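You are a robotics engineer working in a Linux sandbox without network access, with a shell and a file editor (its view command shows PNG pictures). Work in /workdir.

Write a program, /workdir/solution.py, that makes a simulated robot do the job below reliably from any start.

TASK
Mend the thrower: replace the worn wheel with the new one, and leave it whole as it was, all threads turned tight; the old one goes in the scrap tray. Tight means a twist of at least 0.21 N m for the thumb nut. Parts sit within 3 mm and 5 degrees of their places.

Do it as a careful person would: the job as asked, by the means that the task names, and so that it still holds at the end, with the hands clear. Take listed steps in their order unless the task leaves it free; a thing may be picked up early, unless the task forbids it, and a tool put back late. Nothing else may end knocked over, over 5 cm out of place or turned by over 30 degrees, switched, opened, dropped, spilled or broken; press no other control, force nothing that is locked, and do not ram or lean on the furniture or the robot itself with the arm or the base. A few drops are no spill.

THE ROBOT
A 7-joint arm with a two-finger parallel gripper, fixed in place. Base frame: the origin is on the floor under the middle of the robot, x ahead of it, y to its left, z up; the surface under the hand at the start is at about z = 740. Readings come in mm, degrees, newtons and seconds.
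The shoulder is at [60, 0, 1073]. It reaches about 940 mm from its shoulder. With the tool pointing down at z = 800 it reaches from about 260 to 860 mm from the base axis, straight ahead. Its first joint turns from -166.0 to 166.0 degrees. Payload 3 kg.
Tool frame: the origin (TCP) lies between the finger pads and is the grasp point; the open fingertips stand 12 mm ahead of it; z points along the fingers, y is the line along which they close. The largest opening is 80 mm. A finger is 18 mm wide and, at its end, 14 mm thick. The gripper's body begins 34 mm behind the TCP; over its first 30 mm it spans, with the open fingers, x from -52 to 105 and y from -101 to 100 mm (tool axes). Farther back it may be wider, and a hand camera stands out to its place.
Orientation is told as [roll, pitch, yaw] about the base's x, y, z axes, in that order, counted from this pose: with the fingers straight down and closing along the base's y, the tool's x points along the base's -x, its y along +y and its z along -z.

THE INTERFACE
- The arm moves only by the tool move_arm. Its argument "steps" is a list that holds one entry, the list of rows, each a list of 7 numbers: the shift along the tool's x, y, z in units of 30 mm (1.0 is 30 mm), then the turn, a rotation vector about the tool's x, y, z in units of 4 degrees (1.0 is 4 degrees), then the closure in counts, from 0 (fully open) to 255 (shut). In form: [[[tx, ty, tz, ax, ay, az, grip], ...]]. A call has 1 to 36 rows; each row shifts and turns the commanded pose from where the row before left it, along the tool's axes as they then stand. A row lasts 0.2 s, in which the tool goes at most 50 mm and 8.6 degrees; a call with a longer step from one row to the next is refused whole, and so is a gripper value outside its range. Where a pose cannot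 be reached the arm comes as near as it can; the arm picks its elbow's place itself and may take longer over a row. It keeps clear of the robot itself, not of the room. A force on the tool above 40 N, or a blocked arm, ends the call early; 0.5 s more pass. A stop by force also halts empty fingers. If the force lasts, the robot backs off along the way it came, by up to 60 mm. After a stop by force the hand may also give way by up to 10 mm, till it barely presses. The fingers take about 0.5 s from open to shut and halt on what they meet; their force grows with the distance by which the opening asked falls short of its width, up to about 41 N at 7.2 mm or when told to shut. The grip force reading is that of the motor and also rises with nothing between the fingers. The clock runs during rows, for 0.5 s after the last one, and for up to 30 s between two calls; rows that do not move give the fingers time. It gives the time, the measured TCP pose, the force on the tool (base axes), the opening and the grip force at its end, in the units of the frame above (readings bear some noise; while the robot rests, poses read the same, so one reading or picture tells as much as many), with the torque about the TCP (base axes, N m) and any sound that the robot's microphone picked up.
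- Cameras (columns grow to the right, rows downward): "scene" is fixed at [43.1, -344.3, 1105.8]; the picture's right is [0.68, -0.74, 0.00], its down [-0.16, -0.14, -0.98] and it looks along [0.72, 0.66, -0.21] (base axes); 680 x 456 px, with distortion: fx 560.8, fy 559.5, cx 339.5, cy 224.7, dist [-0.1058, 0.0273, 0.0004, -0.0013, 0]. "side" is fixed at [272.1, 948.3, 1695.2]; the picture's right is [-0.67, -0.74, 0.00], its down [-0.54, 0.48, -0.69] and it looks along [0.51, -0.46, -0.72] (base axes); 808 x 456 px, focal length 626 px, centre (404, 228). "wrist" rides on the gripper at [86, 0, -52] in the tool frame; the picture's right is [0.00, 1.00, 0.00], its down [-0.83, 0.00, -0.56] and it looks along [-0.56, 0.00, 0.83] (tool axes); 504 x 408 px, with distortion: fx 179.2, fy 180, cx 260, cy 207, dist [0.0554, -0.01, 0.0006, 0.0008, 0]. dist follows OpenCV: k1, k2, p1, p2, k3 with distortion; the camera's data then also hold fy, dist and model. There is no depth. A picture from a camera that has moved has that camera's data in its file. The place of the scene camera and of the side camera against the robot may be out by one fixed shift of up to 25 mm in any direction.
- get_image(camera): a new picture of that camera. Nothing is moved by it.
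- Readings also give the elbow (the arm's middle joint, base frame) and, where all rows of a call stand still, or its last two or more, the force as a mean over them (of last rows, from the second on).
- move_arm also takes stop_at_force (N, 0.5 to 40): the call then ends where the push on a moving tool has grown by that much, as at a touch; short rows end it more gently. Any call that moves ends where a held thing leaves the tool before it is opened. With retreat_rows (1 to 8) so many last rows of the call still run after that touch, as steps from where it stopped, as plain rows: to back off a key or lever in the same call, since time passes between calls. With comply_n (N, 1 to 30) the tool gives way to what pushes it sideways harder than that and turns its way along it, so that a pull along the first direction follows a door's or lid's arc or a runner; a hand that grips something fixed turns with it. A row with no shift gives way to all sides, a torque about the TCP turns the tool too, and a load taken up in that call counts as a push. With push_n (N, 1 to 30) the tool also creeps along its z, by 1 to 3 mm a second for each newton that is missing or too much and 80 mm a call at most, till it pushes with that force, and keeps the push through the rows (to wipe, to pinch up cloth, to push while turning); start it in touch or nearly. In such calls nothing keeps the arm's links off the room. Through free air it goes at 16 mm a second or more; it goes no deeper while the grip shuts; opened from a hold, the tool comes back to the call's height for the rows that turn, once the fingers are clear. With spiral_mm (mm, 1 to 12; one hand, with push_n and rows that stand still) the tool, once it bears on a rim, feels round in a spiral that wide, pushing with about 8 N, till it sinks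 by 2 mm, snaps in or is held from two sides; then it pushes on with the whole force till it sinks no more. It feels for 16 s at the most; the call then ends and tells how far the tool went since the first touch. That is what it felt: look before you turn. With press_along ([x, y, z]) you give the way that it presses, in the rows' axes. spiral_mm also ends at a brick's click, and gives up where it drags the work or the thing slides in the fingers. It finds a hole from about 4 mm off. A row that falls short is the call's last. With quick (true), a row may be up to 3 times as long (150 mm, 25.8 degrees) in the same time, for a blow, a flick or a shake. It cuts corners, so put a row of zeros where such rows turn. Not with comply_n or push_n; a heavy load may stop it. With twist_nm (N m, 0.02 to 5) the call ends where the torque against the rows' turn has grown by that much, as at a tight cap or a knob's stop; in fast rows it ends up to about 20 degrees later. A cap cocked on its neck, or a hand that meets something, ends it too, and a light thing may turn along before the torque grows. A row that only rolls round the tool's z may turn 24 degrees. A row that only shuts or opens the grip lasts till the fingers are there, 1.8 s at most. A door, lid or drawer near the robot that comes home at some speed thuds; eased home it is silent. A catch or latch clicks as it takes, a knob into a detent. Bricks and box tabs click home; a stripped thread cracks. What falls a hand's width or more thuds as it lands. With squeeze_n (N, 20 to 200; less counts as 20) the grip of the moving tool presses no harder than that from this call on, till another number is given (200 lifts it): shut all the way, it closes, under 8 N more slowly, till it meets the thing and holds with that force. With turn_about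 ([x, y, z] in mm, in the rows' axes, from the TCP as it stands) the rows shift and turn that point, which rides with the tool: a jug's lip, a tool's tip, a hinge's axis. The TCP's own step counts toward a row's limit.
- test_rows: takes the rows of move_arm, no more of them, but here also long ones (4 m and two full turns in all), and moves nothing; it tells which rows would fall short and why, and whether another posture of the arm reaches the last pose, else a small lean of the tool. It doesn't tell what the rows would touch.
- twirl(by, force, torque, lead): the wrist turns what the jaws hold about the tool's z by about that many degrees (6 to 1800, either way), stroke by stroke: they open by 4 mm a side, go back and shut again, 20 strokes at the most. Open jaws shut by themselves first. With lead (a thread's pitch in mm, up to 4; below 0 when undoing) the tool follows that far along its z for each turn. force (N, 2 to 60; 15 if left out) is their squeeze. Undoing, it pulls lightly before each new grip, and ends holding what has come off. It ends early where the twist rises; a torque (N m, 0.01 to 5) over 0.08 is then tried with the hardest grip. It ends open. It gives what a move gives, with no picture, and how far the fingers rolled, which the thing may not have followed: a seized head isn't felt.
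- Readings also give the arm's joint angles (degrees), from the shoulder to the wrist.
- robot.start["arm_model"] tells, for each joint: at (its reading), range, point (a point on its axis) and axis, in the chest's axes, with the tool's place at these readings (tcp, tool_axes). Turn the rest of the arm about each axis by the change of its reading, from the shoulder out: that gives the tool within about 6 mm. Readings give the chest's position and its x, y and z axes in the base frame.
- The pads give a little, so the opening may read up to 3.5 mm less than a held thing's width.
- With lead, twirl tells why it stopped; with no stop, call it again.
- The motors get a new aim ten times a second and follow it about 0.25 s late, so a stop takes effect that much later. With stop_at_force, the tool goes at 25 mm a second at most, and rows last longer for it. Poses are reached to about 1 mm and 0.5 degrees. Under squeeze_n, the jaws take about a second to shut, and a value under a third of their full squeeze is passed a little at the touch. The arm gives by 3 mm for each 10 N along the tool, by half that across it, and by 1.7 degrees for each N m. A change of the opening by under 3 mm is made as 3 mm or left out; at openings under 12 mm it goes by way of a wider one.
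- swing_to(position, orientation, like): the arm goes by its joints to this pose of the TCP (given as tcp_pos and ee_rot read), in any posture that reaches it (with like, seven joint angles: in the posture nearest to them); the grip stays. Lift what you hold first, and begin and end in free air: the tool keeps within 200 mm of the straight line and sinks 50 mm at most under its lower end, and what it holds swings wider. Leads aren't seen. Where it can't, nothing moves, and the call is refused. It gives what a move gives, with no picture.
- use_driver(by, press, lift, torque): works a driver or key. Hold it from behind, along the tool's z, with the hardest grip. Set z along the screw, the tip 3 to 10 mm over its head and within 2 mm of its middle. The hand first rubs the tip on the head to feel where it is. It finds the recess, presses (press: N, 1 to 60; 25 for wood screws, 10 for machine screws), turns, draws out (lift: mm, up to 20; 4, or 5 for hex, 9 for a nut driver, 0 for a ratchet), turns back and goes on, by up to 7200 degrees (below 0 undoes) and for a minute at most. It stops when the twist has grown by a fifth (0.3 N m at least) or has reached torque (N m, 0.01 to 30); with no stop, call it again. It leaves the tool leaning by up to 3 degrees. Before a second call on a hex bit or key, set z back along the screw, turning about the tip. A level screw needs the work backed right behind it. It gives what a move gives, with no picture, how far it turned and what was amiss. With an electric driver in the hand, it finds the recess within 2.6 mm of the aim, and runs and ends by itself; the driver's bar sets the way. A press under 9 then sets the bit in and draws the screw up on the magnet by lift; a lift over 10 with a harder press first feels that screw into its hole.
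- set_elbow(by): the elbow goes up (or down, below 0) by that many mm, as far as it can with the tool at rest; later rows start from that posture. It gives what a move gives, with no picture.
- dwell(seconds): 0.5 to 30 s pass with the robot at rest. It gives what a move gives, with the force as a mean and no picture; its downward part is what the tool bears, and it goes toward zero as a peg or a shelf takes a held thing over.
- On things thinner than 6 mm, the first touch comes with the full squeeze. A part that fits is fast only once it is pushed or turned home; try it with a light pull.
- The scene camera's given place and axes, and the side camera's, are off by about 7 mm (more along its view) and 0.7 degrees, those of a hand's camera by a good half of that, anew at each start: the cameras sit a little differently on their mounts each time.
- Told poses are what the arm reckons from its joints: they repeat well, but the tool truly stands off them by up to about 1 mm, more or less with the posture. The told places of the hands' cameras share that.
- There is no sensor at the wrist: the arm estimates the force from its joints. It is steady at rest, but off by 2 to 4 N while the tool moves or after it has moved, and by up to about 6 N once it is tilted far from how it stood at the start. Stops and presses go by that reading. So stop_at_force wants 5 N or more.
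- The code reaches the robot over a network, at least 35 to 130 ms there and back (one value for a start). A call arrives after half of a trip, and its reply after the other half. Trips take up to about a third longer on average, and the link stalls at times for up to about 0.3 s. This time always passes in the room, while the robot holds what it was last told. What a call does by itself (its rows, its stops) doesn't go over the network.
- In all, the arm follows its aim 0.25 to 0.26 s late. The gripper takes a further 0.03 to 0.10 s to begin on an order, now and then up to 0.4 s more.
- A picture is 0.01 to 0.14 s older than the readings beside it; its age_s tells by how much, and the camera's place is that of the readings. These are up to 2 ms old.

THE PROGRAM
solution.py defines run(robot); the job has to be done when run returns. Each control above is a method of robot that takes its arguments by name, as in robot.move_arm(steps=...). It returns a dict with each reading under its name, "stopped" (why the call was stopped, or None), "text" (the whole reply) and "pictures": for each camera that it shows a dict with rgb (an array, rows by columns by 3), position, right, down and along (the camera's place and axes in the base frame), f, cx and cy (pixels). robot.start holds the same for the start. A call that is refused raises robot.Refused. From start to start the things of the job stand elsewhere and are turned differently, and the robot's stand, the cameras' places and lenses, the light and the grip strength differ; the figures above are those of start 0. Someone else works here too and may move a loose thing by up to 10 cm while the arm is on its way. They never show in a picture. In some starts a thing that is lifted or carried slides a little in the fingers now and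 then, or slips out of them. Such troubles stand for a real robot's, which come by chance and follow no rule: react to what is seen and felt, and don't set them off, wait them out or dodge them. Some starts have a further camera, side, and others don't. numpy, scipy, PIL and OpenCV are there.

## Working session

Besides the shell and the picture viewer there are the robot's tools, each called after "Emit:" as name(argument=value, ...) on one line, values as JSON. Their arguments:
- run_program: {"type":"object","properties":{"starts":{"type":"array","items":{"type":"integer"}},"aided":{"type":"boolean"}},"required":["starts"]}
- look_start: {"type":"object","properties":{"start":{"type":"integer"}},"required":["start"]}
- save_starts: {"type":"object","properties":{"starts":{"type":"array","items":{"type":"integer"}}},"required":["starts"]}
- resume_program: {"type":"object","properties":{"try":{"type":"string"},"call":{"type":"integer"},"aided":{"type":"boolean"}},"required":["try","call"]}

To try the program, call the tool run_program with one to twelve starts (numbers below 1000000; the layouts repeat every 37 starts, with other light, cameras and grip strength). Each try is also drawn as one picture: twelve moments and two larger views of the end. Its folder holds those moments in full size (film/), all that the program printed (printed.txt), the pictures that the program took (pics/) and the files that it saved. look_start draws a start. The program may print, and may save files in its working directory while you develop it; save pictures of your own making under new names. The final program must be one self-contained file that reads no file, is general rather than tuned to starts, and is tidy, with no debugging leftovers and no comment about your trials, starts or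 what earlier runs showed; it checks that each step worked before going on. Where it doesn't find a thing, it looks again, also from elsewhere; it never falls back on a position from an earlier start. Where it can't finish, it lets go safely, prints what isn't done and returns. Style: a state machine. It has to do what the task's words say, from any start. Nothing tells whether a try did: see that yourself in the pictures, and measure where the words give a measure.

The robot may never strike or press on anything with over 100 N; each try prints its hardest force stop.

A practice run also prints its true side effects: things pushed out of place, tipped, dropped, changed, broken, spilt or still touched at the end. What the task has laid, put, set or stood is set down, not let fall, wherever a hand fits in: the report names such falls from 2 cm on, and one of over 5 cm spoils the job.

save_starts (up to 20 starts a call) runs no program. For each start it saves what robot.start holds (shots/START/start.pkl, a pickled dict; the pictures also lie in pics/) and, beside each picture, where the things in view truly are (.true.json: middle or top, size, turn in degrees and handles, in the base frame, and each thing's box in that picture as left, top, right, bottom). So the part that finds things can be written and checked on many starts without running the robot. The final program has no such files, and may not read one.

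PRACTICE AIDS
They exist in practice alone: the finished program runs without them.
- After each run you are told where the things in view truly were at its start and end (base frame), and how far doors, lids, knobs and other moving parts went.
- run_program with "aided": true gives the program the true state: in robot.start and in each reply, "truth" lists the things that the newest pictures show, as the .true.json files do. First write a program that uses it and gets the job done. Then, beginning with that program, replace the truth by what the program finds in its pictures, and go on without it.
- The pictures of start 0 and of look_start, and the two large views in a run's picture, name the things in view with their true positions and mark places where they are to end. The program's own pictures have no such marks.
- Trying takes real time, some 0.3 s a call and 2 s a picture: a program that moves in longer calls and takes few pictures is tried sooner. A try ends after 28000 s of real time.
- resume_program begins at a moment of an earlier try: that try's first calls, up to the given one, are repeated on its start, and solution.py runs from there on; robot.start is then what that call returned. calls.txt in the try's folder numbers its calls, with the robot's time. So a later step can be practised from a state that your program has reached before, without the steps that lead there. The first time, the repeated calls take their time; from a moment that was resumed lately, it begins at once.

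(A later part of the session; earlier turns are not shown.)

```bash
cd /workdir/dev; cat p4_table.py; sed -n 1,330p p5_job.py
```

```text
# ---------------------------------------------------------------------------- the table
LOW, BALLS, TALL = 32.0, 80.0, 300.0     # heights taken for small things, the tray of balls, and other large ones


def outside_hood(pose, points):
    """How far points lie outside the hood's outline, as seen from above."""
    return np.linalg.norm(np.maximum(np.abs(pose.local(points)[..., :2]) - HOOD_HALF, 0), axis=-1)


class Table:
    """What is known to stand on the table, and a map of where the table has been seen bare."""
    STEP = 5.0

    def __init__(self, thrower, views):
        self.thrower = self.hood = thrower
        self.tray = self.hood_spot = None
        self.things = []
        self.z = thrower.place[2] - HOOD_TOP
        self.cells = level_grid(at_height(thrower.place, self.z), 650, self.STEP)
        self.bare, self.trays = np.zeros((2, *self.cells.shape[:2]), bool)
        for view in views:
            self.note(view)
        self.top = filled_hull(np.argwhere(ndimage.binary_opening(self.bare, iterations=4))[:, ::-1], self.bare.shape)
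        unknown = self.top & ~self.bare & (outside_hood(thrower, self.cells) > 50)
        self.tall = ndimage.binary_opening(unknown, np.ones((16, 16)))

    def note(self, view):
        near = np.linalg.norm(self.cells - view.camera.place, axis=2) < 2.4 * (view.camera.place[2] - self.z)
        self.bare |= near & (view.sample(ndimage.binary_erosion(view.mask(WOOD), iterations=2), self.cells) > 0.5)
        self.trays |= view.sample(ndimage.binary_opening(view.mask(RED, GREEN, LIME), iterations=3), self.cells) > 0.9

    def within(self, point, radius):
        return np.linalg.norm((self.cells - point)[..., :2], axis=2) < radius

    def cell(self, points):
        steps = np.round((points - self.cells[0, 0])[..., :2] / self.STEP)
        return tuple(np.clip(steps, 0, len(self.cells) - 1).astype(int).T)

    def confirm(self, view, region):
        """Whether a region is still bare in a new picture. What stands there is entered."""
        taken = ndimage.binary_opening(view.sample(view.mask(WOOD) | view.covered, self.cells) < 0.5)
        if not (taken & region).any():
            return True
        self.bare &= ~(taken & ndimage.binary_dilation(region, iterations=12))
        return False

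    # ------------------------------------------------------------------------ what stands where
    def others(self, but=None):
        return [thing for thing in self.things if thing is not but and thing.where not in (Where.HELD, Where.LOST)]

    def solids(self, but=None):
        placed = [(self.thrower, BASE_SOLIDS), (self.hood, HOOD_SOLIDS), (self.tray, TRAY_SOLIDS)]
        placed += [(thing.pose, [thing.part.solid]) for thing in self.others(but)]
        return [pose.at(solid) for pose, solids in placed if pose for solid in solids]

    def heights(self, but=None):
        """How high the known solids stand above the table in each cell."""
        points, heights = np.vstack(self.solids(but)), np.zeros(self.bare.shape)
        np.maximum.at(heights, self.cell(points), points[:, 2] - self.z)
        return ndimage.grey_closing(heights, 2)

    def obstacles(self, but=None):
        """Points on all that stands on the table, known or not, save a thing that is to be taken."""
        unknown = self.top & ~self.bare & ~ndimage.binary_dilation(self.heights(but) > 0, iterations=4)
        if but:
            unknown &= ~self.within(but.ground, but.part.radius + 20)
        heights = np.select([self.tall & ndimage.binary_dilation(self.trays, iterations=5), self.tall], [BALLS, TALL], LOW)
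        return np.vstack(self.solids(but) + [self.cells[unknown & (heights >= level)] + level * UP
                                             for level in (LOW, 55, BALLS, 130, 185, 240, TALL)])

    def room(self, but=None):
        """Each cell's distance from the nearest one that is not free."""
        bare = self.bare | self.within(but.ground, but.part.radius + 20) if but else self.bare
        free = bare & self.top & (self.heights(but) == 0)
        if self.hood_spot:
            free &= outside_hood(self.hood_spot, self.cells) > 5
        return ndimage.distance_transform_edt(free) * self.STEP

    def is_parked(self, thing):
        return (thing.pose.tilt < 1 and abs(thing.pose.place[2] - self.z) < 1
                and self.room(thing)[self.cell(thing.pose.place)] > thing.part.radius + 30)

    def in_tray(self, place):
        return (np.abs(self.tray.local(place)[:2]) < TRAY_HALF - 15).all()

    def likely_places(self, view, thing, near):
        """The places in a view at which a part may lie, the likeliest first."""
        part, solids = thing.part, self.solids(thing)
        ground = self.cells + ndimage.grey_opening(self.heights(thing), 5)[..., None] * UP
        coloured = np.nan_to_num(view.sample(view.mask(*part.colours), ground + part.height / 2 * UP))
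        size = int(part.radius / self.STEP) * 2 + 1
        density = ndimage.uniform_filter(ndimage.gaussian_filter(coloured, 0.7), size)
        peaks = (density == ndimage.maximum_filter(density, size)) & (density > 0.15)
        places = list(ground[peaks & self.top & ~(self.tall & ~self.bare) & self.within(view.camera.place, 330)])
        places = sorted(places, key=lambda place: apart(place, near))[:25]
        if thing.home is not None and apart(thing.home, near) < 50:
            places += [thing.home + lift * UP for lift in (0, part.pin)]
        fits = [fit_stance([Patch(view, part, place, solids)], place, turns=2)[0] for place in places]
        fits.sort(key=lambda fit: apart(fit[1].place, near) / 1500 - fit[0])
        return [part.ground(pose) for match, pose in fits if match > 0.45]

    # ------------------------------------------------------------------------ where things can go
    def choose_hood_spot(self, reaches):
        """A pose for the hood on the table: well clear of all, and off the ways of the small parts."""
        self.hood_spot = None
        room = self.room()
        avoid = np.vstack([np.linspace(self.thrower.place, self.tray.place, 8), self.thrower.at(BASE_SOLIDS[0][::40]),
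                           self.thrower.at((-170, 0, 0)), [thing.ground for thing in self.others()]])
        options = []
        for turn in (0, 90):
            axes = turn_z(self.thrower.yaw + turn)
            around = level_grid(np.zeros(3), 135, self.STEP)
            margin = ndimage.minimum_filter(room, footprint=outside_hood(Pose(np.zeros(3), axes), around) == 0)
            for cell in np.argwhere(margin[::3, ::3] >= 15) * 3:
                pose = Pose(self.cells[tuple(cell)] + HOOD_HEIGHT * UP, axes)
                score = (min(margin[tuple(cell)], 45) + 0.5 * min(outside_hood(pose, avoid).min(), 130)
                         - 0.06 * apart(pose.place, self.thrower.place) - turn / 9)
                options.append((score, pose))
        self.hood_spot = next((pose for _, pose in sorted(options, key=lambda option: -option[0]) if reaches(pose)), None)
        if self.hood_spot is None:
            raise Trouble("there is no room on the table for the hood")

    def spots(self, part):
        """Places on the table with room for a part, the best first."""
        cells, room = self.cells[::4, ::4].reshape(-1, 3), self.room()[::4, ::4].ravel() - part.radius
        edge = ndimage.distance_transform_edt(self.top)[::4, ::4].ravel() * self.STEP
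        cost = (np.linalg.norm((cells - self.thrower.at((-150, 0, 0)))[:, :2], axis=1)
                - 4 * np.minimum(room, 65) - 2 * np.minimum(edge, 110))
        return [cells[index] for index in np.argsort(cost) if room[index] >= 36]


# ---------------------------------------------------------------------------- looking about
HOVER = 65.0                 # the hand looks at a thing from this far above its grip
AMPLE = 15.0                 # more room than this round the hand is no gain
SEARCH_SPOTS = [(-60, -260), (-220, -100), (140, -260), (-220, 150), (-120, -440), (-40, 230),
                (-260, -330), (170, 0), (0, 0)]


class Looker:
    """Finds things with the hand's camera."""

    def __init__(self, robot):
        self.robot, self.arm = robot, Arm(robot)
        self.mount = np.zeros(6)
        self.table = None
        self.hood_held, self.hood_near = False, None

    @property
    def cruise(self):
        """The height at which the hand, with a part in it, passes over all that it works on."""
        if self.table is None:
            return TABLE_ABOUT + HOOD_TOP + 70
        if self.table.hood is None:
            return self.table.z + 280
        return max(solid[:, 2].max() for solid in self.table.solids()) + 38

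    def look(self):
        picture = self.robot.get_image(camera="wrist")["pictures"]["wrist"]
        view = View(picture, self.mount, Pose(self.arm.pos, self.arm.axes), self.arm.opening)
        if self.table and not self.hood_held:
            self.table.note(view)
        return view

    def look_from(self, point, axes):
        """A picture from a pose, or from as near to it as the arm's length and tall things allow."""
        arm, obstacles = self.arm, self.table.obstacles() if self.table else np.zeros((0, 3))
        point = arm.within_reach(point, axes)
        for _ in range(30):
            if arm.clearance(obstacles, point, axes, WIDE_OPEN) > AMPLE:
                break
            point = point + (15 * UP if point[2] < self.cruise else turn_z(arm.bearing(point)) @ (-15, 0, 0))
        arm.travel(point, axes, self.cruise, None if arm.gap == 0 else WIDE_OPEN)
        return self.look()

    def look_down_on(self, point, height=60.0):
        """A picture from that far above the cruising height, with the camera nearly over a point."""
        axes = attitude(self.arm.bearing(point))
        return self.look_from(at_height(point - 30 * axes[:, 0], self.cruise + height), axes)

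    def search(self, near):
        """Yields pictures: of a place, of its surroundings, and then of the whole table."""
        around = near + [(-140, 0, 0), (70, 110, 0), (70, -110, 0)] @ turn_z(self.arm.bearing(near)).T
        spots = sorted((self.table.thrower.at((*xy, 0)) for xy in SEARCH_SPOTS), key=lambda spot: apart(spot, near))
        for spot in [near, *around, *spots]:
            if apart(spot, self.arm.shoulder) > 330:
                yield self.look_down_on(spot)

    def locate_tray(self, near):
        for view in self.search(near):
            tray = find_tray(view, self.table.z)
            if tray:
                self.table.tray = tray
                return view
        raise Missing("the scrap tray is nowhere to be seen")

    def locate_hood(self):
        """Finds the hood, however it lies."""
        levels = self.table.z + HOOD_HEIGHT + np.array([0, 25, 50, 75])
        for view in self.search(self.hood_near):
            spot = blue_spot(view, levels[1])
            if spot is not None:
                view = self.look_down_on(spot + turn_z(self.arm.bearing(spot)) @ (30, 0, 0), 0)
                guesses = [match_hood(view, at_height(spot, level)) for level in levels]
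                self.table.hood = measure_hood(view, [guess for guess in guesses if guess])
                if self.table.hood:
                    return
        raise Missing("the hood is nowhere to be seen")

    def locate(self, thing):
        """Searches for a part and finds out how it lies."""
        near, refuted = thing.pose.place, []
        for view in self.search(near):
            for place in self.table.likely_places(view, thing, near)[:3]:
                if all(np.linalg.norm(place - other) > thing.part.radius for other in refuted):
                    if self.examine(thing, place):
                        return
                    refuted.append(place)
        raise Missing(f"the {thing.part.name} is nowhere to be seen")

    def examine(self, thing, place):
        """Whether a part lies at a place, by close pictures from above and from two sides."""
        patches, solids = [], self.table.solids(thing)
        for turn, beyond in ((0, 70), (-80, -30), (130, -30)):
            axes = attitude(self.arm.bearing(place) + turn)
            view = self.look_from(place + (HOVER + thing.part.height) * UP - beyond * axes[:, 0], axes)
            patches.append(Patch(view, thing.part, place, solids))
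        match, pose = fit_anyhow(patches, place)
        if match < GOOD_MATCH:
            return False
        thing.pose, thing.where = pose, Where.ASTRAY
        if self.table.is_parked(thing):
            thing.where = Where.PARKED
        print(f"The {thing.part.name} is {thing.where.value}, tilted by {pose.tilt:.0f} degrees.")
        return True

    def sees(self, thing):
        """Whether a new picture shows a part as it is thought to lie. Its pose is then made exact."""
        ground = thing.ground
        patches = [Patch(self.look(), thing.part, ground, self.table.solids(thing))]
        match, pose = fit_part(patches, ground, thing.pose.axes, 2)
        if match < GOOD_MATCH or apart(pose.place, thing.pose.place) > 9:
            thing.where = Where.LOST
            return False
        thing.pose = pose
        return True


# ---------------------------------------------------------------------------- handling
TURNING_LEANS = (0, 15, 18, 21, 24, 27, 30)
TURNING_GAP, FEELING_GAP = 44.0, 12.0
TIGHTENING_SQUEEZE = 36
SLIDE = 8.0                  # a part may have slid this far in the fingers and still be fitted
HOOD_LIFT = 105.0


@dataclass
class Hold:
    """A pose of the hand, the opening with which it comes, and the width of what it takes."""
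    point: np.ndarray
    axes: np.ndarray
    gap: float
    width: float
    cost: float = 0.0


def open_gap(width):
    return min(width + 18, WIDE_OPEN)


def grip_point(thing, lean):
    """Where the TCP takes a part: by its widest piece, the fingers clear of what it lies on."""
    part, pose = thing.part, thing.pose
    waist, heights = pose.at(np.mean(part.drums[-1][1:]) * UP), pose.at(part.rims)[..., 2]
    return at_height(waist, max(waist[2], heights.max() - 24, heights.min() + max(part.grip, finger_depth(lean) + 1)))


def righting_lean(part, axis):
    """For a part with a given axis in the tool's frame: the lean in which the hand can set it down
    most upright, and the tilt that is left then."""
    if abs(axis[1]) > 0.7:
        return 0.0, 90.0
    middle = np.mean(LEAN_RANGE)
    upright = middle + wrap(np.degrees(np.arctan2(axis[0], -axis[2])) - middle, 360 if 180 in part.stances else 180)
    lean = np.clip(upright, *LEAN_RANGE)
    return lean, abs(upright - lean)


class Handler(Looker):
    """Takes things, carries them, sets them down and turns them."""

    def best_hold(self, holds, obstacles, least):
        """The hold with the best balance of cost and room, of those that can be reached; or None."""
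        arm, best_score, best = self.arm, -np.inf, None
        obstacles = obstacles[np.linalg.norm((obstacles - holds[0].point)[:, :2], axis=1) < 290]
        costs = [hold.cost + 0.02 * abs(arm.angles(hold.point, hold.axes)[0] - arm.yaw) for hold in holds]
        for cost, hold in sorted(zip(costs, holds), key=lambda pair: pair[0]):
            if AMPLE - cost <= best_score:
                break
            if arm.reaches(hold.point, hold.axes) and arm.reaches(hold.point + HOVER * UP, hold.axes):
                free = arm.clearance(obstacles, hold.point, hold.axes, hold.gap, hold.width)
                score = min(free, AMPLE) - cost + min(free - 2, 0) * 15
                if free >= least and score > best_score:
                    best_score, best = score, hold
        return best

    def holds_on(self, thing, wanted):
        """The ways to take a part. Those cost least after which it is upright, in a wanted lean if any."""
        part, axis = thing.part, thing.pose.axes[:, 2]
        for lean in (LEAN_RANGE[0], -15, *TURNING_LEANS, 40, LEAN_RANGE[1]):
            point = grip_point(thing, lean)
            for yaw in heading(axis) + np.arange(0, 360, 10):
                axes = attitude(yaw, lean)
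                askew = np.degrees(np.arcsin(min(abs(axis @ axes[:, 1]), 1)))
                if not 15 < askew < 85:
                    width = part.width if askew <= 15 else part.height
                    cost = (0.3 * min(askew, 90 - askew) + 0.5 * righting_lean(part, axis @ axes)[1] + 0.2 * abs(lean)
                            + 25 * (thing.pose.tilt < 1 and wanted not in (None, lean)))
                    yield Hold(point, axes, open_gap(width), width, cost)
                    yield Hold(point, axes, width + 9, width, cost + 7)

    # ------------------------------------------------------------------------ taking parts
    def check_held(self, thing):
        if abs(self.arm.opening - thing.width) > 3.5:
            raise Trouble(f"the hand does not hold the {thing.part.name}")

    def take(self, thing, point, width):
        """From above: down round a part, and shut."""
        arm = self.arm
        if apart(point, arm.aim) > 0.2:
            arm.approach(at_height(point, arm.aim[2]))
        arm.approach(point, short=3.5)
        arm.set_gap(0)
        thing.width = width
        self.check_held(thing)

    def lift(self, thing, force=20):
        """Draws what the fingers have taken a little way up; from then on it counts as held."""
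        arm = self.arm
        tool = Pose(arm.pos, arm.axes)
        thing.pose, thing.where = Pose(tool.local(thing.pose.place), arm.axes.T @ thing.pose.axes), Where.HELD
        if force:
            arm.approach(arm.aim + 15 * UP, force=force)
        else:
            arm.rise(15, step=3)
        self.check_held(thing)

    def free_hand(self):
        arm = self.arm
        arm.set_gap(min(arm.opening + 14, WIDE_OPEN) if arm.gap == 0 else arm.gap)
        arm.rise(max(self.cruise - arm.aim[2], 0), step=12)

    def pick_up(self, thing, wanted=None):
        """Picks a loose part up, wherever and however it lies. Returns whether it stood upright."""
        part, failed = thing.part, []
        for _ in range(8):
            if thing.where is Where.LOST:
                self.locate(thing)
            holds, obstacles = list(self.holds_on(thing, wanted)), self.table.obstacles(thing)
            for hold in holds:
                hold.cost += 40 * sum(apart(hold.point, other.point) < 10 and np.trace(hold.axes.T @ other.axes) > 2.85
                                      for other in failed)
            hold = self.best_hold(holds, obstacles[obstacles[:, 2] > thing.ground[2] + 2.5], -8)
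            if hold is None:
                raise Missing(f"the hand cannot get at the {part.name}")
            try:
                self.arm.travel(hold.point + HOVER * UP, hold.axes, self.cruise, hold.gap)
                if not self.sees(thing):
                    continue
                self.take(thing, grip_point(thing, self.arm.angles(hold.point, hold.axes)[1]), hold.width)
            except Trouble as trouble:
                print(f"Another look is needed: {trouble}.")
                failed.append(hold)
                thing.where = Where.LOST
                self.free_hand()
                continue
            upright = thing.pose.tilt < 0.01
            self.lift(thing)
            return upright
        raise Missing(f"the {part.name} could not be picked up")

    def fetch(self, thing, lean=0):
        """Gets a loose part into the hand so that it is upright in a given lean."""
        for _ in range(8):
            if self.pick_up(thing, lean) and abs(self.arm.angles(self.arm.aim, self.arm.aim_axes)[1] - lean) < 1.5:
                return
            self.park(thing)
        raise Trouble(f"the {thing.part.name} will not stand upright")

    def take_off_shaft(self, thing):
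        part, point = thing.part, grip_point(thing, 0)
        self.arm.travel(point + 30 * UP, attitude(self.table.thrower.yaw), self.cruise, open_gap(part.width))
        self.take(thing, point, part.width)
        self.lift(thing, force=None)
        if self.arm.pos[2] < point[2] + 10:
            thing.pose, thing.where = Pose(thing.home, np.eye(3)), Where.SEATED
            raise Trouble(f"the {part.name} does not come off")
        self.arm.rise(part.pin, step=10)
        self.check_held(thing)

    # ------------------------------------------------------------------------ setting parts down
    @staticmethod
    def hang(thing, axes):
        """How far a held part reaches below the TCP in an attitude."""
        return -(thing.pose.at(thing.part.rims) @ axes[2]).min()

    def hold_over(self, thing, ground, lean, obstacles, least):
        """The best way to set a held part down on a place with a lean, or None."""
        point = ground + max(self.hang(thing, attitude(0, lean)), finger_depth(lean)) * UP
        holds = [Hold(point, attitude(yaw, lean), thing.width + 12, thing.width) for yaw in range(0, 360, 10)]
        return self.best_hold(holds, obstacles[obstacles[:, 2] > ground[2] + 2.5], least)

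    def set_down(self, thing, hold, ground):
        """From above: down until the part bears on the ground, and away without it."""
        arm = self.arm
        self.check_held(thing)
        arm.creep(hold.point + 20 * UP, 5, BUMP)
        if arm.touch_down(hold.point[2]) > 2 * SLIDE:
            raise Trouble(f"something lies under the {thing.part.name}")
        self.check_held(thing)
        middle = Pose(arm.pos, arm.axes).at(thing.pose.at(thing.part.height / 2 * UP))
        arm.set_gap(hold.gap)
        thing.pose, thing.where = Pose(at_height(middle, ground[2]), np.eye(3)), Where.ASTRAY
        arm.rise(25, step=12)
        arm.run(arm.line(arm.aim, arm.aim + (HOVER - 25) * UP, 25, gap=open_gap(thing.width)))

    def park(self, thing):
        """Sets a held part down on a free spot of the table, as upright as the hand can."""
        arm, part, table = self.arm, thing.part, self.table
        lean, tilt = righting_lean(part, thing.pose.axes[:, 2])
        for _ in range(4):
            obstacles = table.obstacles()
            spots = [spot for spot in table.spots(part)[:300]
                     if arm.reaches(spot + turn_z(arm.bearing(spot)) @ (30, 0, FINGER_TIP), attitude(arm.bearing(spot)))]
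            spot, hold = next(((spot, hold) for spot in spots if (hold := self.hold_over(thing, spot, lean, obstacles, 12))),
                              (None, None))
            if hold is None:
                break
            arm.travel(hold.point + (HOVER + part.radius) * UP, hold.axes, self.cruise)
            self.check_held(thing)
            view = self.look()
            view.covered |= view.outline(view.tool.at(thing.pose.at(part.solid) * 1.2 + 2 * SLIDE * UP * (part.solid[:, 2:] == 0)))
            if table.confirm(view, table.within(spot, part.radius + 30)):
                self.set_down(thing, hold, spot)
                if tilt > 2:
                    thing.where = Where.LOST
                elif self.sees(thing):
                    thing.where = Where.PARKED
                return
        raise Trouble(f"there is no free spot for the {part.name}")

    def put_aside(self, thing):
        """Sees to it that a part that is off the thrower stands upright on the table."""
        for _ in range(8):
            if thing.where is Where.LOST:
                self.locate(thing)
            if thing.where not in (Where.HELD, Where.ASTRAY):
                return
            if thing.where is Where.ASTRAY:
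                self.pick_up(thing)
```

```bash
cd /workdir/dev; sed -n 330,864p p5_job.py
```

```text
                self.pick_up(thing)
            self.park(thing)
        raise Trouble(f"the {thing.part.name} will not stand upright")

    def bring_over_seat(self, thing, axes):
        self.arm.travel(thing.home + (self.hang(thing, axes) + thing.part.pin + 20) * UP, axes, self.cruise)
        self.check_held(thing)

    def slip_on(self, thing, short=0.0):
        """From above its pin: lowers a held part to so far short of its seat, feeling for the hole."""
        arm = self.arm
        rest = thing.home[2] + short + self.hang(thing, arm.aim_axes)
        for _ in range(3):
            left = arm.touch_down(rest, beyond=4)
            self.check_held(thing)
            if left < 1.8:
                return
            captured = arm.feel_for_hole()
            self.check_held(thing)
            if arm.pos[2] < rest + (SLIDE if captured else 1.8):
                return
        raise Trouble(f"the {thing.part.name} does not go on")

    def leave_on_seat(self, thing):
        """Lets go of a part, and feels with the fingertips whether it is all the way down."""
        arm, part = self.arm, thing.part
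        arm.run([(at_height(arm.aim, arm.pos[2]), arm.aim_axes, 0)])
        arm.set_gap(open_gap(part.width))
        thing.pose, thing.where = Pose(thing.home, np.eye(3)), Where.LOST
        top = thing.home + (part.height + finger_depth(arm.angles(arm.aim, arm.aim_axes)[1])) * UP
        arm.run(arm.line(arm.aim, top + 14 * UP, 12))
        arm.set_gap(FEELING_GAP)
        left = arm.touch_down(top[2], beyond=5)
        arm.rise(25, step=12)
        if abs(left) > 2.3:
            raise Trouble(f"the {part.name} is not felt on its seat")
        thing.where = Where.SEATED

    # ------------------------------------------------------------------------ threads
    def turning_range(self, nut):
        """The least lean with which the hand can turn a nut well, and the yaws that it has then."""
        point = nut.home + NUT.grip * UP
        for lean in TURNING_LEANS:
            yaws = self.arm.bearing(point) + np.arange(100 if lean else ROLL_RANGE[0] + 3, ROLL_RANGE[1] - 18)
            yaws = [yaw for yaw in yaws if self.arm.reaches(point, attitude(yaw, lean))]
            if len(yaws) > 80:
                break
        if len(yaws) < 30:
            raise Trouble("a thumb nut is out of reach")
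        return lean, yaws[0], yaws[-1]

    @staticmethod
    def nut_point(nut):
        return nut.home + (NUT.grip + np.clip(nut.undone * PITCH / 360, 0, THREAD_LENGTH)) * UP

    def take_nut(self, nut, axes):
        self.arm.travel(self.nut_point(nut) + 35 * UP, axes, self.cruise, TURNING_GAP)
        self.take(nut, self.nut_point(nut), NUT.width)

    def stroke(self, nut, first, last, lean, lead, squeeze):
        """Takes a new grip on a nut at one yaw and turns it to another, the hand leading it up or
        down a little."""
        arm = self.arm
        point = at_height(nut.home, arm.pos[2])
        poses = [(point, attitude(arm.yaw, lean), arm.gap)]
        if abs(arm.yaw - first) > 1:
            poses += [(point, attitude(arm.yaw, lean), TURNING_GAP)]
            point = self.nut_point(nut)
            poses += arm.sweep(point, arm.yaw, first, lean, TURNING_GAP)
            poses += poses[-1:]
        poses += [(point, attitude(first, lean), 0), (point + lead * UP, attitude(first, lean), 0)]
        arm.run(poses + arm.sweep(point + lead * UP, first, last, lean, 0), squeeze_n=squeeze)
        self.check_held(nut)
        nut.undone += last - first

    def comes_up(self):
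        """Whether the held nut follows a light pull; if not, the hand goes back down."""
        arm, start = self.arm, self.arm.aim
        for pull in (4, 8):
            arm.run([(start + pull * UP, arm.aim_axes, 0)])
            if arm.aim[2] - arm.pos[2] > 2:
                arm.run([(start, arm.aim_axes, 0)])
                return False
        return True

    def feel_twist(self, lean):
        """The mean torque on the hand over three small turns in the tightening sense."""
        arm, readings = self.arm, []
        for _ in range(3):
            arm.run([(arm.aim, attitude(arm.yaw - 3, lean), arm.gap)])
            readings.append(arm.twist)
        return float(np.mean(readings))

    def lift_nut(self, nut):
        nut.pose = Pose(self.arm.pos - NUT.grip * UP, np.eye(3))
        self.lift(nut)

    def unscrew(self, nut):
        lean, low, high = self.turning_range(nut)
        self.take_nut(nut, attitude(low, lean))
        nut.where = Where.SEATED
        while nut.undone < 2 * 360 * THREAD_LENGTH / PITCH:
            self.stroke(nut, low, high, lean, 3, FULL_SQUEEZE)
            if self.arm.aim[2] - self.arm.pos[2] < 1.2 and self.comes_up():
                return self.lift_nut(nut)
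        raise Trouble("a thumb nut does not come off")

    def start_nut(self, nut, lean, low, high):
        """Sets a nut on its stud and turns it until its thread holds it."""
        self.fetch(nut, lean)
        self.bring_over_seat(nut, attitude(high, lean))
        self.slip_on(nut, THREAD_LENGTH)
        nut.pose, nut.where = Pose(nut.home, np.eye(3)), Where.LOST
        nut.undone = start = 360 * THREAD_LENGTH / PITCH
        while nut.undone > start - 450:
            self.stroke(nut, high, low, lean, -2, TIGHTENING_SQUEEZE)
        if self.comes_up():
            self.lift_nut(nut)
            raise Trouble("a thumb nut does not take its thread")
        nut.where = Where.SEATED

    def screw_on(self, nut):
        """Turns a nut down its stud until the fingers slip on it, measuring the torque."""
        arm = self.arm
        lean, low, high = self.turning_range(nut)
        low += 9
        if nut.where is Where.SEATED:
            self.take_nut(nut, attitude(high, lean))
        else:
            self.start_nut(nut, lean, low, high)
        while nut.undone > 30:
            self.stroke(nut, high, low, lean, -1, TIGHTENING_SQUEEZE)
        arm.run([(self.nut_point(nut), arm.aim_axes, TURNING_GAP)] + arm.sweep(self.nut_point(nut), arm.yaw, low + 40, lean, TURNING_GAP)
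                + arm.sweep(self.nut_point(nut), low + 40, low + 9, lean, TURNING_GAP))
        idle, passed = np.mean([self.feel_twist(lean) for _ in range(2)]), 0
        while passed < 2:
            if nut.undone < -1000:
                nut.undone = 0.0
                raise Trouble("a thumb nut does not get tight")
            squeeze = TIGHTENING_SQUEEZE if nut.undone > -500 else FULL_SQUEEZE
            self.stroke(nut, min(high, low + (50 if passed else 100)), low, lean, -1, squeeze)
            twist = self.feel_twist(lean) - idle
            passed = passed + 1 if twist > 1.25 * TIGHT else 0
        print(f"A thumb nut is tight at {twist:.2f} N m.")
        nut.undone = 0.0
        try:
            self.leave_on_seat(nut)
        except Trouble:
            nut.where = Where.SEATED
            raise
        nut.where = Where.TIGHT

    # ------------------------------------------------------------------------ the hood
    def reaches_handle(self, hood):
        handle = hood.at(HANDLE)
        return all(self.arm.reaches(handle + turn_z(self.arm.bearing(handle)) @ (out, 0, up), hood.axes @ attitude(90))
                   for out, up in ((20, 0), (20, 150), (-90, 0)))

    def lose_hood(self):
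        self.hood_held, self.hood_near, self.table.hood = False, self.arm.pos, None

    def take_hood(self):
        """Measures the hood afresh from above its handle, takes hold of that and lifts it clear."""
        arm, table = self.arm, self.table
        for _ in range(5):
            if table.hood is None:
                self.locate_hood()
            expected = table.hood
            arm.travel(expected.at(HANDLE + 90 * UP), expected.axes @ attitude(90), self.cruise, 40)
            table.hood = hood = measure_hood(self.look(), [expected])
            if hood is None:
                self.lose_hood()
            elif np.linalg.norm(hood.place - expected.place) < 10 and hood.angle_to(expected) < 5:
                break
        else:
            raise Trouble("the pictures of the hood do not agree")
        arm.travel(hood.at(HANDLE + 60 * UP), hood.axes @ attitude(90), 0)
        self.lose_hood()
        arm.approach(hood.at(HANDLE), short=4)
        arm.set_gap(0)
        self.check_hood_held()
        self.hood_held = True
        arm.approach(at_height(arm.aim, table.thrower.place[2] + HANDLE[2] + HOOD_LIFT), force=25)

    def check_hood_held(self):
        if abs(self.arm.opening - HANDLE_WIDTH) > 3.5:
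            raise Trouble("the hand does not hold the hood")

    def held_hood(self):
        """The pose of the hood in the hand, where it may have slid or swung."""
        self.check_hood_held()
        view, guesses = self.look(), []
        for swing, slide in ((0, 0), (0, 12), (-18, 5), (18, 5)):
            axes = self.arm.axes @ attitude(90, swing).T
            guesses.append(Pose(self.arm.pos - axes @ (HANDLE + slide * UP), axes))
        rough = tip_hood(view, guesses)
        return fit_hood([view], rough, (10,) * 6) or rough

    def carry_hood(self, goal, above, high=False):
        """Takes the held hood to so far above a pose; a high way leads over the thrower."""
        hood, arm = self.held_hood(), self.arm
        turn = goal.axes @ hood.axes.T
        offset = turn @ (arm.pos - hood.place) + arm.aim - arm.pos
        level = self.table.thrower.place[2] + HOOD_LIFT + offset[2] + 130 * np.sin(np.radians(hood.tilt))
        arm.travel(goal.place + above * UP + offset, turn @ arm.aim_axes, level if high else 0)

    def release_hood(self, near):
        """Lets go of the hood and measures where it lies."""
        self.check_hood_held()
        self.arm.set_gap(40)
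        self.lose_hood()
        self.arm.rise(25, step=12)
        self.arm.rise(65, step=25)
        self.table.hood = measure_hood(self.look(), [near])
        if self.table.hood is None:
            raise Trouble("the hood is not seen where it was set down")

    def park_hood(self):
        spot = self.table.hood_spot
        self.carry_hood(spot, 50, high=True)
        self.carry_hood(spot, 20)
        self.arm.touch_down(self.arm.aim[2] - 20)
        self.release_hood(spot)


# ---------------------------------------------------------------------------- the job
CALIBRATION_VIEWS = [((-35, -25, 95), -55), ((-35, 0, 95), 50), ((-45, -25, 90), 160)]
TRIES = 8                    # of each state


class State(Enum):
    SURVEY = "find the thrower, the new wheel and the scrap tray"
    UNDO_NUTS = "undo the thumb nuts"
    LIFT_HOOD = "lift the hood off"
    GATHER_NUTS = "have the thumb nuts at hand"
    CHOOSE_WHEEL = "tell which wheel is worn"
    PULL_CAP = "pull the shaft cap off"
    TAKE_SPACER = "take the spacer off"
    SCRAP_WHEEL = "put the worn wheel in the scrap tray"
    FIT_WHEEL = "fit the new wheel"
    FIT_SPACER = "put the spacer back"
    FIT_CAP = "press the shaft cap on"
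    FIT_HOOD = "put the hood back"
    FIT_NUTS = "turn the thumb nuts tight"
    INSPECT = "check the finished work"
    DONE = "done"


class Job(Handler):
    """The state machine. Each state has a method that does what is left of its step, checks it
    and names the next state; after a trouble the hand is freed and the state begins again."""

    def __init__(self, robot):
        super().__init__(robot)
        self.nuts, self.stacks = [], []
        self.cap = self.spacer = self.worn_wheel = self.new_wheel = None

    def find_thrower(self):
        """The hood's rough pose and the picture that showed it."""
        level = TABLE_ABOUT + HOOD_TOP
        guesses = [blue_spot(View(picture), level - 25) for picture in self.robot.start["pictures"].values()]
        guesses = [guess for guess in guesses if guess is not None and apart(guess, self.arm.shoulder) < 1000]
        guesses += [self.arm.shoulder + turn_z(bearing) @ (600, 0, 0) for bearing in (30, 75, -15, -60, 120)]
        for guess in guesses:
            for _ in range(2):
                view = self.look_down_on(guess - turn_z(self.arm.bearing(guess)) @ (95, 0, 0), 130)
                guess = blue_spot(view, level - 10)
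                if guess is None:
                    break
                rough = match_hood(view, at_height(guess, level))
                rough = rough and fit_hood([view], rough, (20, 20, 0, 0, 0, 10))
                if rough and apart(rough.place, view.camera.place) < 260:
                    return rough, view
        raise Missing("the thrower is nowhere to be seen")

    def measure_thrower(self):
        """The thrower's exact pose, from pictures that also calibrate the camera and from a touch."""
        arm = self.arm
        rough, overview = self.find_thrower()
        views = [overview] + [self.look_from(rough.at(local), attitude(rough.yaw + yaw)) for local, yaw in CALIBRATION_VIEWS]
        rough = fit_hood(views, rough, (20, 20, 10, 0, 0, 10), self.mount)
        if rough is None:
            raise Trouble("the pictures of the hood do not agree")
        arm.travel(rough.at((-50, -55, FINGER_TIP + 25)), arm.aim_axes, self.cruise, gap=0)
        error = arm.touch_down(rough.place[2] + FINGER_TIP, beyond=20)
        arm.run(arm.line(arm.aim, arm.aim + 20 * UP, 8, gap=WIDE_OPEN))
        thrower = fit_hood(views, Pose(rough.place + error * UP, rough.axes), (20, 20, 0, 0, 0, 10), self.mount)
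        if thrower is None or abs(error) > 18:
            raise Trouble("what the fingers felt does not agree with the pictures")
        return thrower, views

    def survey(self):
        self.mount, self.table = np.zeros(6), None
        thrower, views = self.measure_thrower()
        beside = thrower.at((*SEARCH_SPOTS[0], 0))
        views.append(self.look_down_on(beside, 100))
        table = self.table = Table(thrower, views)
        self.nuts = [Thing.seated(NUT, thrower, xy) for xy in STUDS]
        self.stacks = [[Thing.seated(part, thrower, xy) for part in (CAP, SPACER, NEW_WHEEL)] for xy in SHAFTS]
        self.new_wheel = Thing(NEW_WHEEL, None, Pose(beside, np.eye(3)), Where.LOST)
        table.things = [*self.nuts, *self.stacks[0], *self.stacks[1], self.new_wheel]
        self.locate_tray(beside)
        self.locate(self.new_wheel)
        table.choose_hood_spot(self.reaches_handle)
        return State.UNDO_NUTS

    def undo_nuts(self):
        for nut in self.nuts:
            if nut.where in (Where.SEATED, Where.TIGHT):
                self.unscrew(nut)
            try:
                self.put_aside(nut)
            except Missing as trouble:
                print(f"That has to wait until the hood is off: {trouble}.")
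        return State.LIFT_HOOD

    def hood_is_aside(self):
        table, hood = self.table, self.table.hood
        return (hood.tilt < 2.5 and abs(hood.place[2] - HOOD_HEIGHT - table.z) < 4
                and (apart(hood.place, table.hood_spot.place) < 15
                     or outside_hood(hood, np.vstack(table.solids()[:1] + [table.tray.place] + [
                         thing.ground for thing in table.others()])).min() > 80))

    def lift_hood(self):
        table = self.table
        if table.hood is None:
            self.locate_hood()
        if not self.hood_is_aside():
            for _ in range(3):
                if table.confirm(self.look_down_on(table.hood_spot.place), outside_hood(table.hood_spot, table.cells) < 10):
                    break
                table.choose_hood_spot(self.reaches_handle)
            self.take_hood()
            self.park_hood()
            if not self.hood_is_aside():
                raise Trouble("the hood does not stand on the table")
        table.hood_spot = Pose(at_height(table.hood.place, table.z + HOOD_HEIGHT), turn_z(table.hood.yaw))
        return State.GATHER_NUTS

    def gather_nuts(self):
        for nut in self.nuts:
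            self.put_aside(nut)
        return State.FIT_HOOD if self.new_wheel.where is Where.SEATED else State.CHOOSE_WHEEL

    def choose_wheel(self):
        thrower = self.table.thrower
        view = self.look_from(thrower.at((0, 0, 80)), attitude(thrower.yaw))
        orange = [view.share((ORANGE,), wheel.home + ring(23, NEW_WHEEL.height)) for *_, wheel in self.stacks]
        if min(orange) > 0.2 or max(orange) < 0.4:
            raise Trouble("it is not clear which wheel is worn")
        self.cap, self.spacer, self.worn_wheel = self.stacks[int(np.argmin(orange))]
        self.worn_wheel.part, self.new_wheel.home = WORN_WHEEL, self.worn_wheel.home
        return State.PULL_CAP

    def pull_cap(self):
        if self.cap.where is Where.SEATED:
            self.take_off_shaft(self.cap)
        self.put_aside(self.cap)
        return State.TAKE_SPACER

    def take_spacer(self):
        if self.spacer.where is Where.SEATED:
            self.take_off_shaft(self.spacer)
        self.put_aside(self.spacer)
        return State.SCRAP_WHEEL

    def check_scrapped(self):
        table, wheel = self.table, self.worn_wheel
        view = self.locate_tray(table.tray.place)
        places = [place for place in table.likely_places(view, wheel, table.tray.place)[:2] if table.in_tray(place)]
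        if not places:
            wheel.where = Where.LOST
            return False
        wheel.pose, wheel.where = Pose(places[0], np.eye(3)), Where.SCRAPPED
        return True

    def scrap_wheel(self):
        arm, table, wheel = self.arm, self.table, self.worn_wheel
        if wheel.where is Where.SEATED:
            self.take_off_shaft(wheel)
        else:
            self.fetch(wheel)
        for _ in range(4):
            expected = table.tray
            ground = arm.within_reach(expected.place + (TRAY_FLOOR + FINGER_TIP) * UP, attitude(0)) - FINGER_TIP * UP
            hold = self.hold_over(wheel, ground, 0, table.obstacles(), -3)
            if hold is None or not table.in_tray(ground):
                raise Trouble("the hand cannot get into the scrap tray")
            arm.travel(at_height(hold.point, self.cruise), hold.axes, self.cruise)
            self.check_held(wheel)
            table.tray = find_tray(self.look(), table.z) or expected
            if table.tray is expected:
                self.locate_tray(expected.place)
            elif apart(table.tray.place, expected.place) < 10:
                break
        else:
            raise Trouble("the pictures of the scrap tray do not agree")
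        self.set_down(wheel, hold, ground)
        if not self.check_scrapped():
            raise Trouble("the worn wheel is not seen in the scrap tray")
        return State.INSPECT if self.new_wheel.where is Where.SEATED else State.FIT_WHEEL

    def fit_wheel(self):
        wheel, arm, yaw = self.new_wheel, self.arm, self.table.thrower.yaw
        self.fetch(wheel)
        self.bring_over_seat(wheel, attitude(yaw))
        top = arm.pos + (NEW_WHEEL.height - self.hang(wheel, arm.axes)) * UP
        hub = find_hub(self.look(), top)
        if hub is None or apart(hub[0], top) > 4:
            raise Trouble("the new wheel has slid in the fingers")
        arm.travel(arm.aim, attitude(arm.yaw + np.clip(wrap(yaw - hub[1], 60), -28, 28)), 0)
        self.slip_on(wheel)
        self.leave_on_seat(wheel)
        return State.FIT_SPACER

    def fit_spacer(self):
        self.fetch(self.spacer)
        self.bring_over_seat(self.spacer, attitude(self.table.thrower.yaw))
        self.slip_on(self.spacer)
        self.leave_on_seat(self.spacer)
        return State.FIT_CAP

    def fit_cap(self):
        cap, arm = self.cap, self.arm
        self.fetch(cap)
        self.bring_over_seat(cap, attitude(self.table.thrower.yaw))
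        arm.sounds = ""
        self.slip_on(cap, 1.5)
        for force in (25, 36, 40):
            if "snap" not in arm.sounds:
                arm.creep(arm.aim - 18 * UP, 2, force)
        if "snap" not in arm.sounds:
            raise Trouble("the shaft cap does not snap home")
        self.leave_on_seat(cap)
        return State.FIT_HOOD

    def hood_is_on(self):
        hood, seat = self.table.hood, self.table.thrower
        return hood is not None and np.linalg.norm(hood.place - seat.place) < 2.5 and hood.angle_to(seat) < 1.5

    def fit_hood(self):
        arm, seat = self.arm, self.table.thrower
        if self.table.hood is None:
            self.locate_hood()
        if not self.hood_is_on():
            self.take_hood()
            self.carry_hood(seat, HOOD_LIFT, high=True)
            self.carry_hood(seat, 30)
            for nudge in [(0, 0, 0)] * 2 + list(ring(0.8, count=6)):
                self.carry_hood(Pose(seat.at(nudge), seat.axes), 18)
                arm.touch_down(arm.aim[2] - 18, beyond=6)
                if self.held_hood().place[2] < seat.place[2] + 4:
                    break
                arm.rise(10)
            else:
                raise Trouble("the hood does not go over the studs")
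            self.release_hood(seat)
            if not self.hood_is_on():
                raise Trouble("the hood does not sit on the thrower")
        return State.FIT_NUTS

    def fit_nuts(self):
        try:
            for nut in self.nuts:
                if nut.where is not Where.TIGHT:
                    self.screw_on(nut)
        except Missing as trouble:
            print(f"The hood has to come off again: {trouble}.")
            return State.UNDO_NUTS
        return State.INSPECT

    def inspect(self):
        seat = self.table.thrower
        if not self.check_scrapped():
            return State.SCRAP_WHEEL
        view = self.look_down_on(seat.at((20, 0, 0)), 40)
        hood = measure_hood(view, [seat])
        if (hood is None or apart(hood.place, seat.place) > 3
                or any(view.share(NUT.colours, nut.home + ring(9, NUT.height)) < 0.5 for nut in self.nuts)):
            raise Trouble("the thrower does not look whole")
        return State.DONE

    def recover(self):
        """After a trouble: sets down what is still in the hand, and notes what has left it."""
        arm = self.arm
        held = next((thing for thing in self.table.things if thing.where is Where.HELD), None) if self.table else None
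        grips = arm.gap == 0 and arm.opening > 7 and "left the tool" not in arm.stopped
        if grips and self.hood_held:
            self.park_hood()
        elif grips and held:
            held.width = arm.opening
            self.park(held)
            held.where = Where.LOST
        else:
            if held:
                held.pose, held.where = Pose(arm.pos, np.eye(3)), Where.LOST
            if self.hood_held:
                self.lose_hood()
            self.free_hand()

    def give_up(self):
        """Lets go safely and takes the hand away."""
        arm = self.arm
        try:
            self.recover()
        except (Trouble, self.robot.Refused):
            with suppress(Trouble, self.robot.Refused):
                if arm.gap == 0:
                    arm.touch_down(TABLE_ABOUT)
                self.free_hand()

    def run(self):
        state, entries, troubled = State.SURVEY, dict.fromkeys(State, 0), False
        while state is not State.DONE and entries[state] < TRIES:
            print(f"Next: {state.value}.")
            entries[state] += 1
            try:
                if troubled:
                    self.recover()
                    troubled = False
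                state = getattr(self, state.name.lower())()
            except (Trouble, self.robot.Refused) as trouble:
                print(f"That did not work: {trouble}.")
                entries[state] += 2 * isinstance(trouble, Missing)
                troubled = True
        if state is State.DONE:
            print("The thrower is mended.")
        else:
            self.give_up()
            states = list(State)
            print("Not done: " + "; ".join(step.value for step in states[states.index(state):-1]) + ".")


def run(robot):
    Job(robot).run()
```

```bash
cd /workdir/dev; for f in dv.py dbg.py collect.py pv.py tail.py harness.py lg.sh pick.py; do echo "=== $f"; cat $f; done; ls data; ls ../runs | tail -30; df -h /workdir | tail -1
```

```text
=== dv.py
import sys,time,glob,json
exec(open('/workdir/dev/core_solution.py').read())
from ext import *
np.set_printoptions(suppress=True,linewidth=200,precision=2)
def tool(o): return Pose(np.array(o['tcp_pos']),Rotation.from_euler("xyz", o["ee_rot"], degrees=True).as_matrix() @ TOOL_DOWN)
PAL=np.array([(60,90,140),(220,220,220),(255,100,0),(0,0,255),(0,140,255),(0,255,255),(0,128,0),(100,255,150),(130,130,130),(30,30,30)],np.uint8)
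def mapim(T,hood,marks=(),spot=None):
    h=T.heights(hood); im=cv2.applyColorMap(np.clip(h*1.8,0,255).astype(np.uint8),cv2.COLORMAP_JET); im[~T.top]=60
    if spot is not None: im[outside_hood(spot,T.cells)==0]=(255,255,255)
    for m in marks: im[T.within(m,10)]=(255,0,255)
    return im[::-1,::-1].copy()
=== dbg.py
# replays a run's own program offline; hooks may stop it or collect data
import sys,os,numpy as np,cv2,pickle
from ext import load_rec,sheet
np.set_printoptions(suppress=True,linewidth=200,precision=2)
class Stop(BaseException): pass
class Refused(Exception): pass
class Fake:
    Refused=Refused
    def __init__(s,run,upto):
        s.R=load_rec(run); s.start=s.R[0][2]; s.n=0; s.upto=upto; s.truth={}
    def __getattr__(s,name):
        def call(**k):
            if s.n>=s.upto or s.n+1>=len(s.R): raise Stop()
            s.n+=1; nm,kk,o=s.R[s.n]; assert nm==name,(s.n,nm,name)
            if 'truth' in o and name=='get_image': s.seen=o['truth']
            return o
        return call
def source(run):
    for p in (f'/workdir/runs/{run}/solution.py',f'/workdir/dev/snap/{run[:3]}.py'):
        if os.path.exists(p): return open(p).read().split('# ======================= dev harness')[0]
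def replay(run,upto=10**6,hook=None,src=None):
    G={'__name__':'builtins','print':lambda *a,**k:None}; exec(src or source(run),G)
    f=Fake(run,upto); j=G['Job'](f)
    if hook: hook(G,j,f)
    frames={}
    try: j.run()
    except Stop:
        tb=sys.exc_info()[2]
        while tb: frames[tb.tb_frame.f_code.co_name]=dict(tb.tb_frame.f_locals); tb=tb.tb_next
    return G,j,frames
=== collect.py
# saves the inputs of every examine of some runs to data/
from dbg import *
os.makedirs('data',exist_ok=True)
for run in sys.argv[1:]:
    out=[]
    def hook(G,j,f):
        ex=G['Job'].examine; lk=G['Job'].look; views=[]
        def look(s):
            v=lk(s); views.append((f.R[f.n][2]['pictures']['wrist'],s.mount.copy(),v.tool.place,v.tool.axes,s.arm.opening,f.R[f.n][2].get('truth',[]))); return v
        def examine(s,thing,place):
            views.clear(); solids=[x.astype(np.float32) for x in s.table.solids(thing)]; n=f.n
            r=ex(s,thing,place)
            out.append(dict(run=run,call=n,part=thing.part.name,place=place,views=list(views),solids=solids,found=r,pose=(thing.pose.place,thing.pose.axes),z=s.table.z)); return r
        G['Job'].look=look; G['Job'].examine=examine
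    replay(run,hook=hook)
    keep=[];seen=[]
    for e in out:
        if not any(e['part']==p and np.linalg.norm(e['place']-q)<4 for p,q in seen[-3:]): keep.append(e)
        seen.append((e['part'],e['place']))
    pickle.dump(keep,open(f'data/{run}.pkl','wb')); print(run,len(out),len(keep))
=== pv.py
def show_patch(view,part,g,solids,poses,pa=None):
    pa=pa or Patch(view,part,g,solids); step=np.linalg.norm(g+part.height/2*UP-view.camera.place)/pa.zoom
    px=view.project(pa.eye.at(step*level_grid(pa.zoom*UP,pa.HALF,1.0))).astype(np.float32)
    im=cv2.remap(view.rgb[:,:,::-1].copy(),px[...,0],px[...,1],cv2.INTER_CUBIC).clip(0,255).astype(np.uint8)
    m=np.dstack([pa.coloured*255,pa.coloured*255,np.maximum(pa.coloured*255,~pa.shown*120)]).clip(0,255).astype(np.uint8)
    out=[]
    for a in (im,m):
        a=cv2.resize(a,None,fx=3,fy=3,interpolation=cv2.INTER_CUBIC)
        for pose,col in zip(poses,[(0,255,0),(255,0,255)]):
            d=cv2.resize(pa.draw(pose.at(part.rims)),None,fx=3,fy=3,interpolation=cv2.INTER_NEAREST)
            if a is not im or 1: cv2.drawContours(a,cv2.findContours(d,cv2.RETR_LIST,cv2.CHAIN_APPROX_NONE)[0],-1,col,1) if len(out) else None
        out.append(a.transpose(1,0,2).copy())
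    return out
=== tail.py
class Dropper:
    """dev only: lets held things go at random points of their way"""
    def __init__(s,robot,start):
        s._r=robot; s.Refused=robot.Refused; s.start=robot.start; s.job=None
        s.rng=np.random.default_rng(start+SEED); s.plan=list(DROPS.get(start,[])); s.cur=None; s.count={}
    def __getattr__(s,n): return getattr(s._r,n)
    def move_arm(s,steps,**k):
        j=s.job; held=j.table and next((t for t in j.table.things if t.where is Where.HELD),None)
        name='hood' if j.hood_held else held.part.name.split()[-1 if 'wheel' not in held.part.name else 0] if held else None
        if name is None or j.arm.gap!=0: s.cur=None
        elif s.cur is None:
            s.count[name]=s.count.get(name,0)+1; s.cur=name
            s.left=next((p[2] for p in s.plan if p[0]==name and p[1]==s.count[name]),1e9)
        if s.cur and 'push_n' not in k:
            rows=steps[0]
            for i,row in enumerate(rows):
                s.left-=30*np.linalg.norm(row[:3])
                if s.left<0 and row[6]>254:
                    s.left=1e9; g=float(np.clip(255*(1-(j.arm.opening+7)/80),0,255))
                    part=rows[:i]+[r[:6]+[g] for r in rows[i:i+2]]+[[0]*6+[g]]*2
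                    o=s._r.move_arm(steps=[part],**k); o=dict(s._r.move_arm(steps=[[[0]*6+[255]]]))
                    o['stopped']='stopped: the held thing left the tool; the commanded pose is now the measured one'
                    print('INJECTED DROP',name,o['tcp_pos']); return o
        return s._r.move_arm(steps=steps,**k)
def run(robot):
    global print
    import re as _re
    m=_re.search(r'start(\d+)',_os.getcwd()); robot=Dropper(robot,int(m.group(1)) if m else -1)
    r=Rec(robot,REPLAY,UPTO)
    def print(*a,**k):
        if 'file' in k: return _bi.print(*a,**k)
        _bi.print('>>',*a,file=r.log)
        if not str(a[0]).startswith('Next'): _bi.print(r.n,*a)
    j=robot.job=Job(r); print('cwd',_os.getcwd())
    try: j.run()
    finally: print('thrower',j.table and (j.table.thrower.place.round(2),round(j.table.thrower.yaw,2)),'mount',j.mount.round(2),'clock',j.arm.pos.round(),r.n)
=== harness.py

# ======================= dev harness =======================
import pickle as _pk, time as _time, os as _os, builtins as _bi, traceback as _tb
class Rec:
    def __init__(s,robot,replay=None,upto=0,out='.'):
        s._r=robot; s.Refused=robot.Refused; s.n=0; s.upto=upto
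        s.old=load_rec(replay) if replay else None
        s.start=s.old[0][2] if replay else robot.start
        s.f=open(out+'/rec.pkl','wb'); _pk.dump(('start',{},s.start),s.f); s.log=open(out+'/log.txt','w'); s.last=s.start; s.seen={}
    def __getattr__(s,name):
        def call(**k):
            s.n+=1
            if s.n<=s.upto:
                nm,kk,o=s.old[s.n]
                assert nm==name,(s.n,nm,name)
                if name=='move_arm' and (np.shape(kk['steps'])!=np.shape(k['steps']) or np.abs(np.array(kk['steps'])-k['steps']).max()>0.03): print('REPLAY DIFFERS',s.n)
            else: o=getattr(s._r,name)(**k)
            _pk.dump((name,k,o),s.f); s.f.flush(); s.last=o
            who='/'.join(f.name for f in _tb.extract_stack()[:-1] if f.name not in('run','follow','<module>','call') and 'solution' in f.filename)[-48:]
            if 'tcp_pos' in o:
                print(s.n,who,o['clock'],len(k.get('steps',[[]])[0]),'p',*o['tcp_pos'],'r',*o['ee_rot'],'F',*o['wrist_force'],'Mz',o['moment'][2],'op',o['opening'],o['grasp_force'],*[f'{a[:4]}={b}' for a,b in k.items() if a not in('steps','press_along')],(o['stopped'] or '').split(';')[0][:150].replace('the force on the tool changed by as much as was asked','TOUCH'),o.get('heard',''),file=s.log)
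                if o['stopped'] and 'asked' not in o['stopped'] and 'sank' not in o['stopped'] and 'force on the tool changed' not in o['stopped']: _bi.print('  STOP',s.n,who,o['stopped'][:130])
            else:
                ch=[]
                for t in o.get('truth',[]):
                    key=(t['name'],tuple(t.get('centre') or t.get('top')),t['yaw'],t.get('tilt'))
                    if key not in s.seen: s.seen[key]=1; ch.append('%s %s y%g t%s'%(key[0],list(key[1]),key[2],key[3]))
                print(s.n,who,'PIC','; '.join(ch),file=s.log)
            s.log.flush()
            return o
        return call
def load_rec(p):
    out=[]
    with open(p if p.endswith('pkl') else f'/workdir/runs/{p}/rec.pkl','rb') as f:
        while True:
            try: out.append(_pk.load(f))
            except EOFError: return out
def truth(o,name): return [t for t in o.get('truth',[]) if t['name']==name]
=== lg.sh
#!/bin/bash
# lg.sh RUN from to [width]
awk -v a=$2 -v b=$3 '{ if ($1+0==$1) n=$1; if (n>=a && n<=b) print }' /workdir/runs/$1/log.txt | cut -c1-${4:-230}
=== pick.py
import sys
from ext import *
# pick.py cols scale RUN:call,call ...
ims=[]
for a in sys.argv[3:]:
    run,cs=a.split(':'); P={i:p for i,c,p,o,l in pics(run)}
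    for c in cs.split(','): ims.append((run[4:]+' '+c,P[int(c)]['rgb'][:,:,::-1].copy()))
sheet(ims,cols=int(sys.argv[1]),scale=float(sys.argv[2]))
020_start11.pkl
020_start5.pkl
020_start7.pkl
020_start9.pkl
015_start2
016_start0
016_start1
016_start19
016_start20
016_start27
016_start3
017_start1
017_start10
017_start19
017_start25
017_start27
017_start28
017_start29
017_start30
017_start34
017_start36
017_start4
017_start6
018_start2
019_start2
020_start0
020_start11
020_start12
020_start19
020_start36
020_start5
020_start7
020_start8
020_start9
/dev/vda        252G  3.7G   78G   5% /
```

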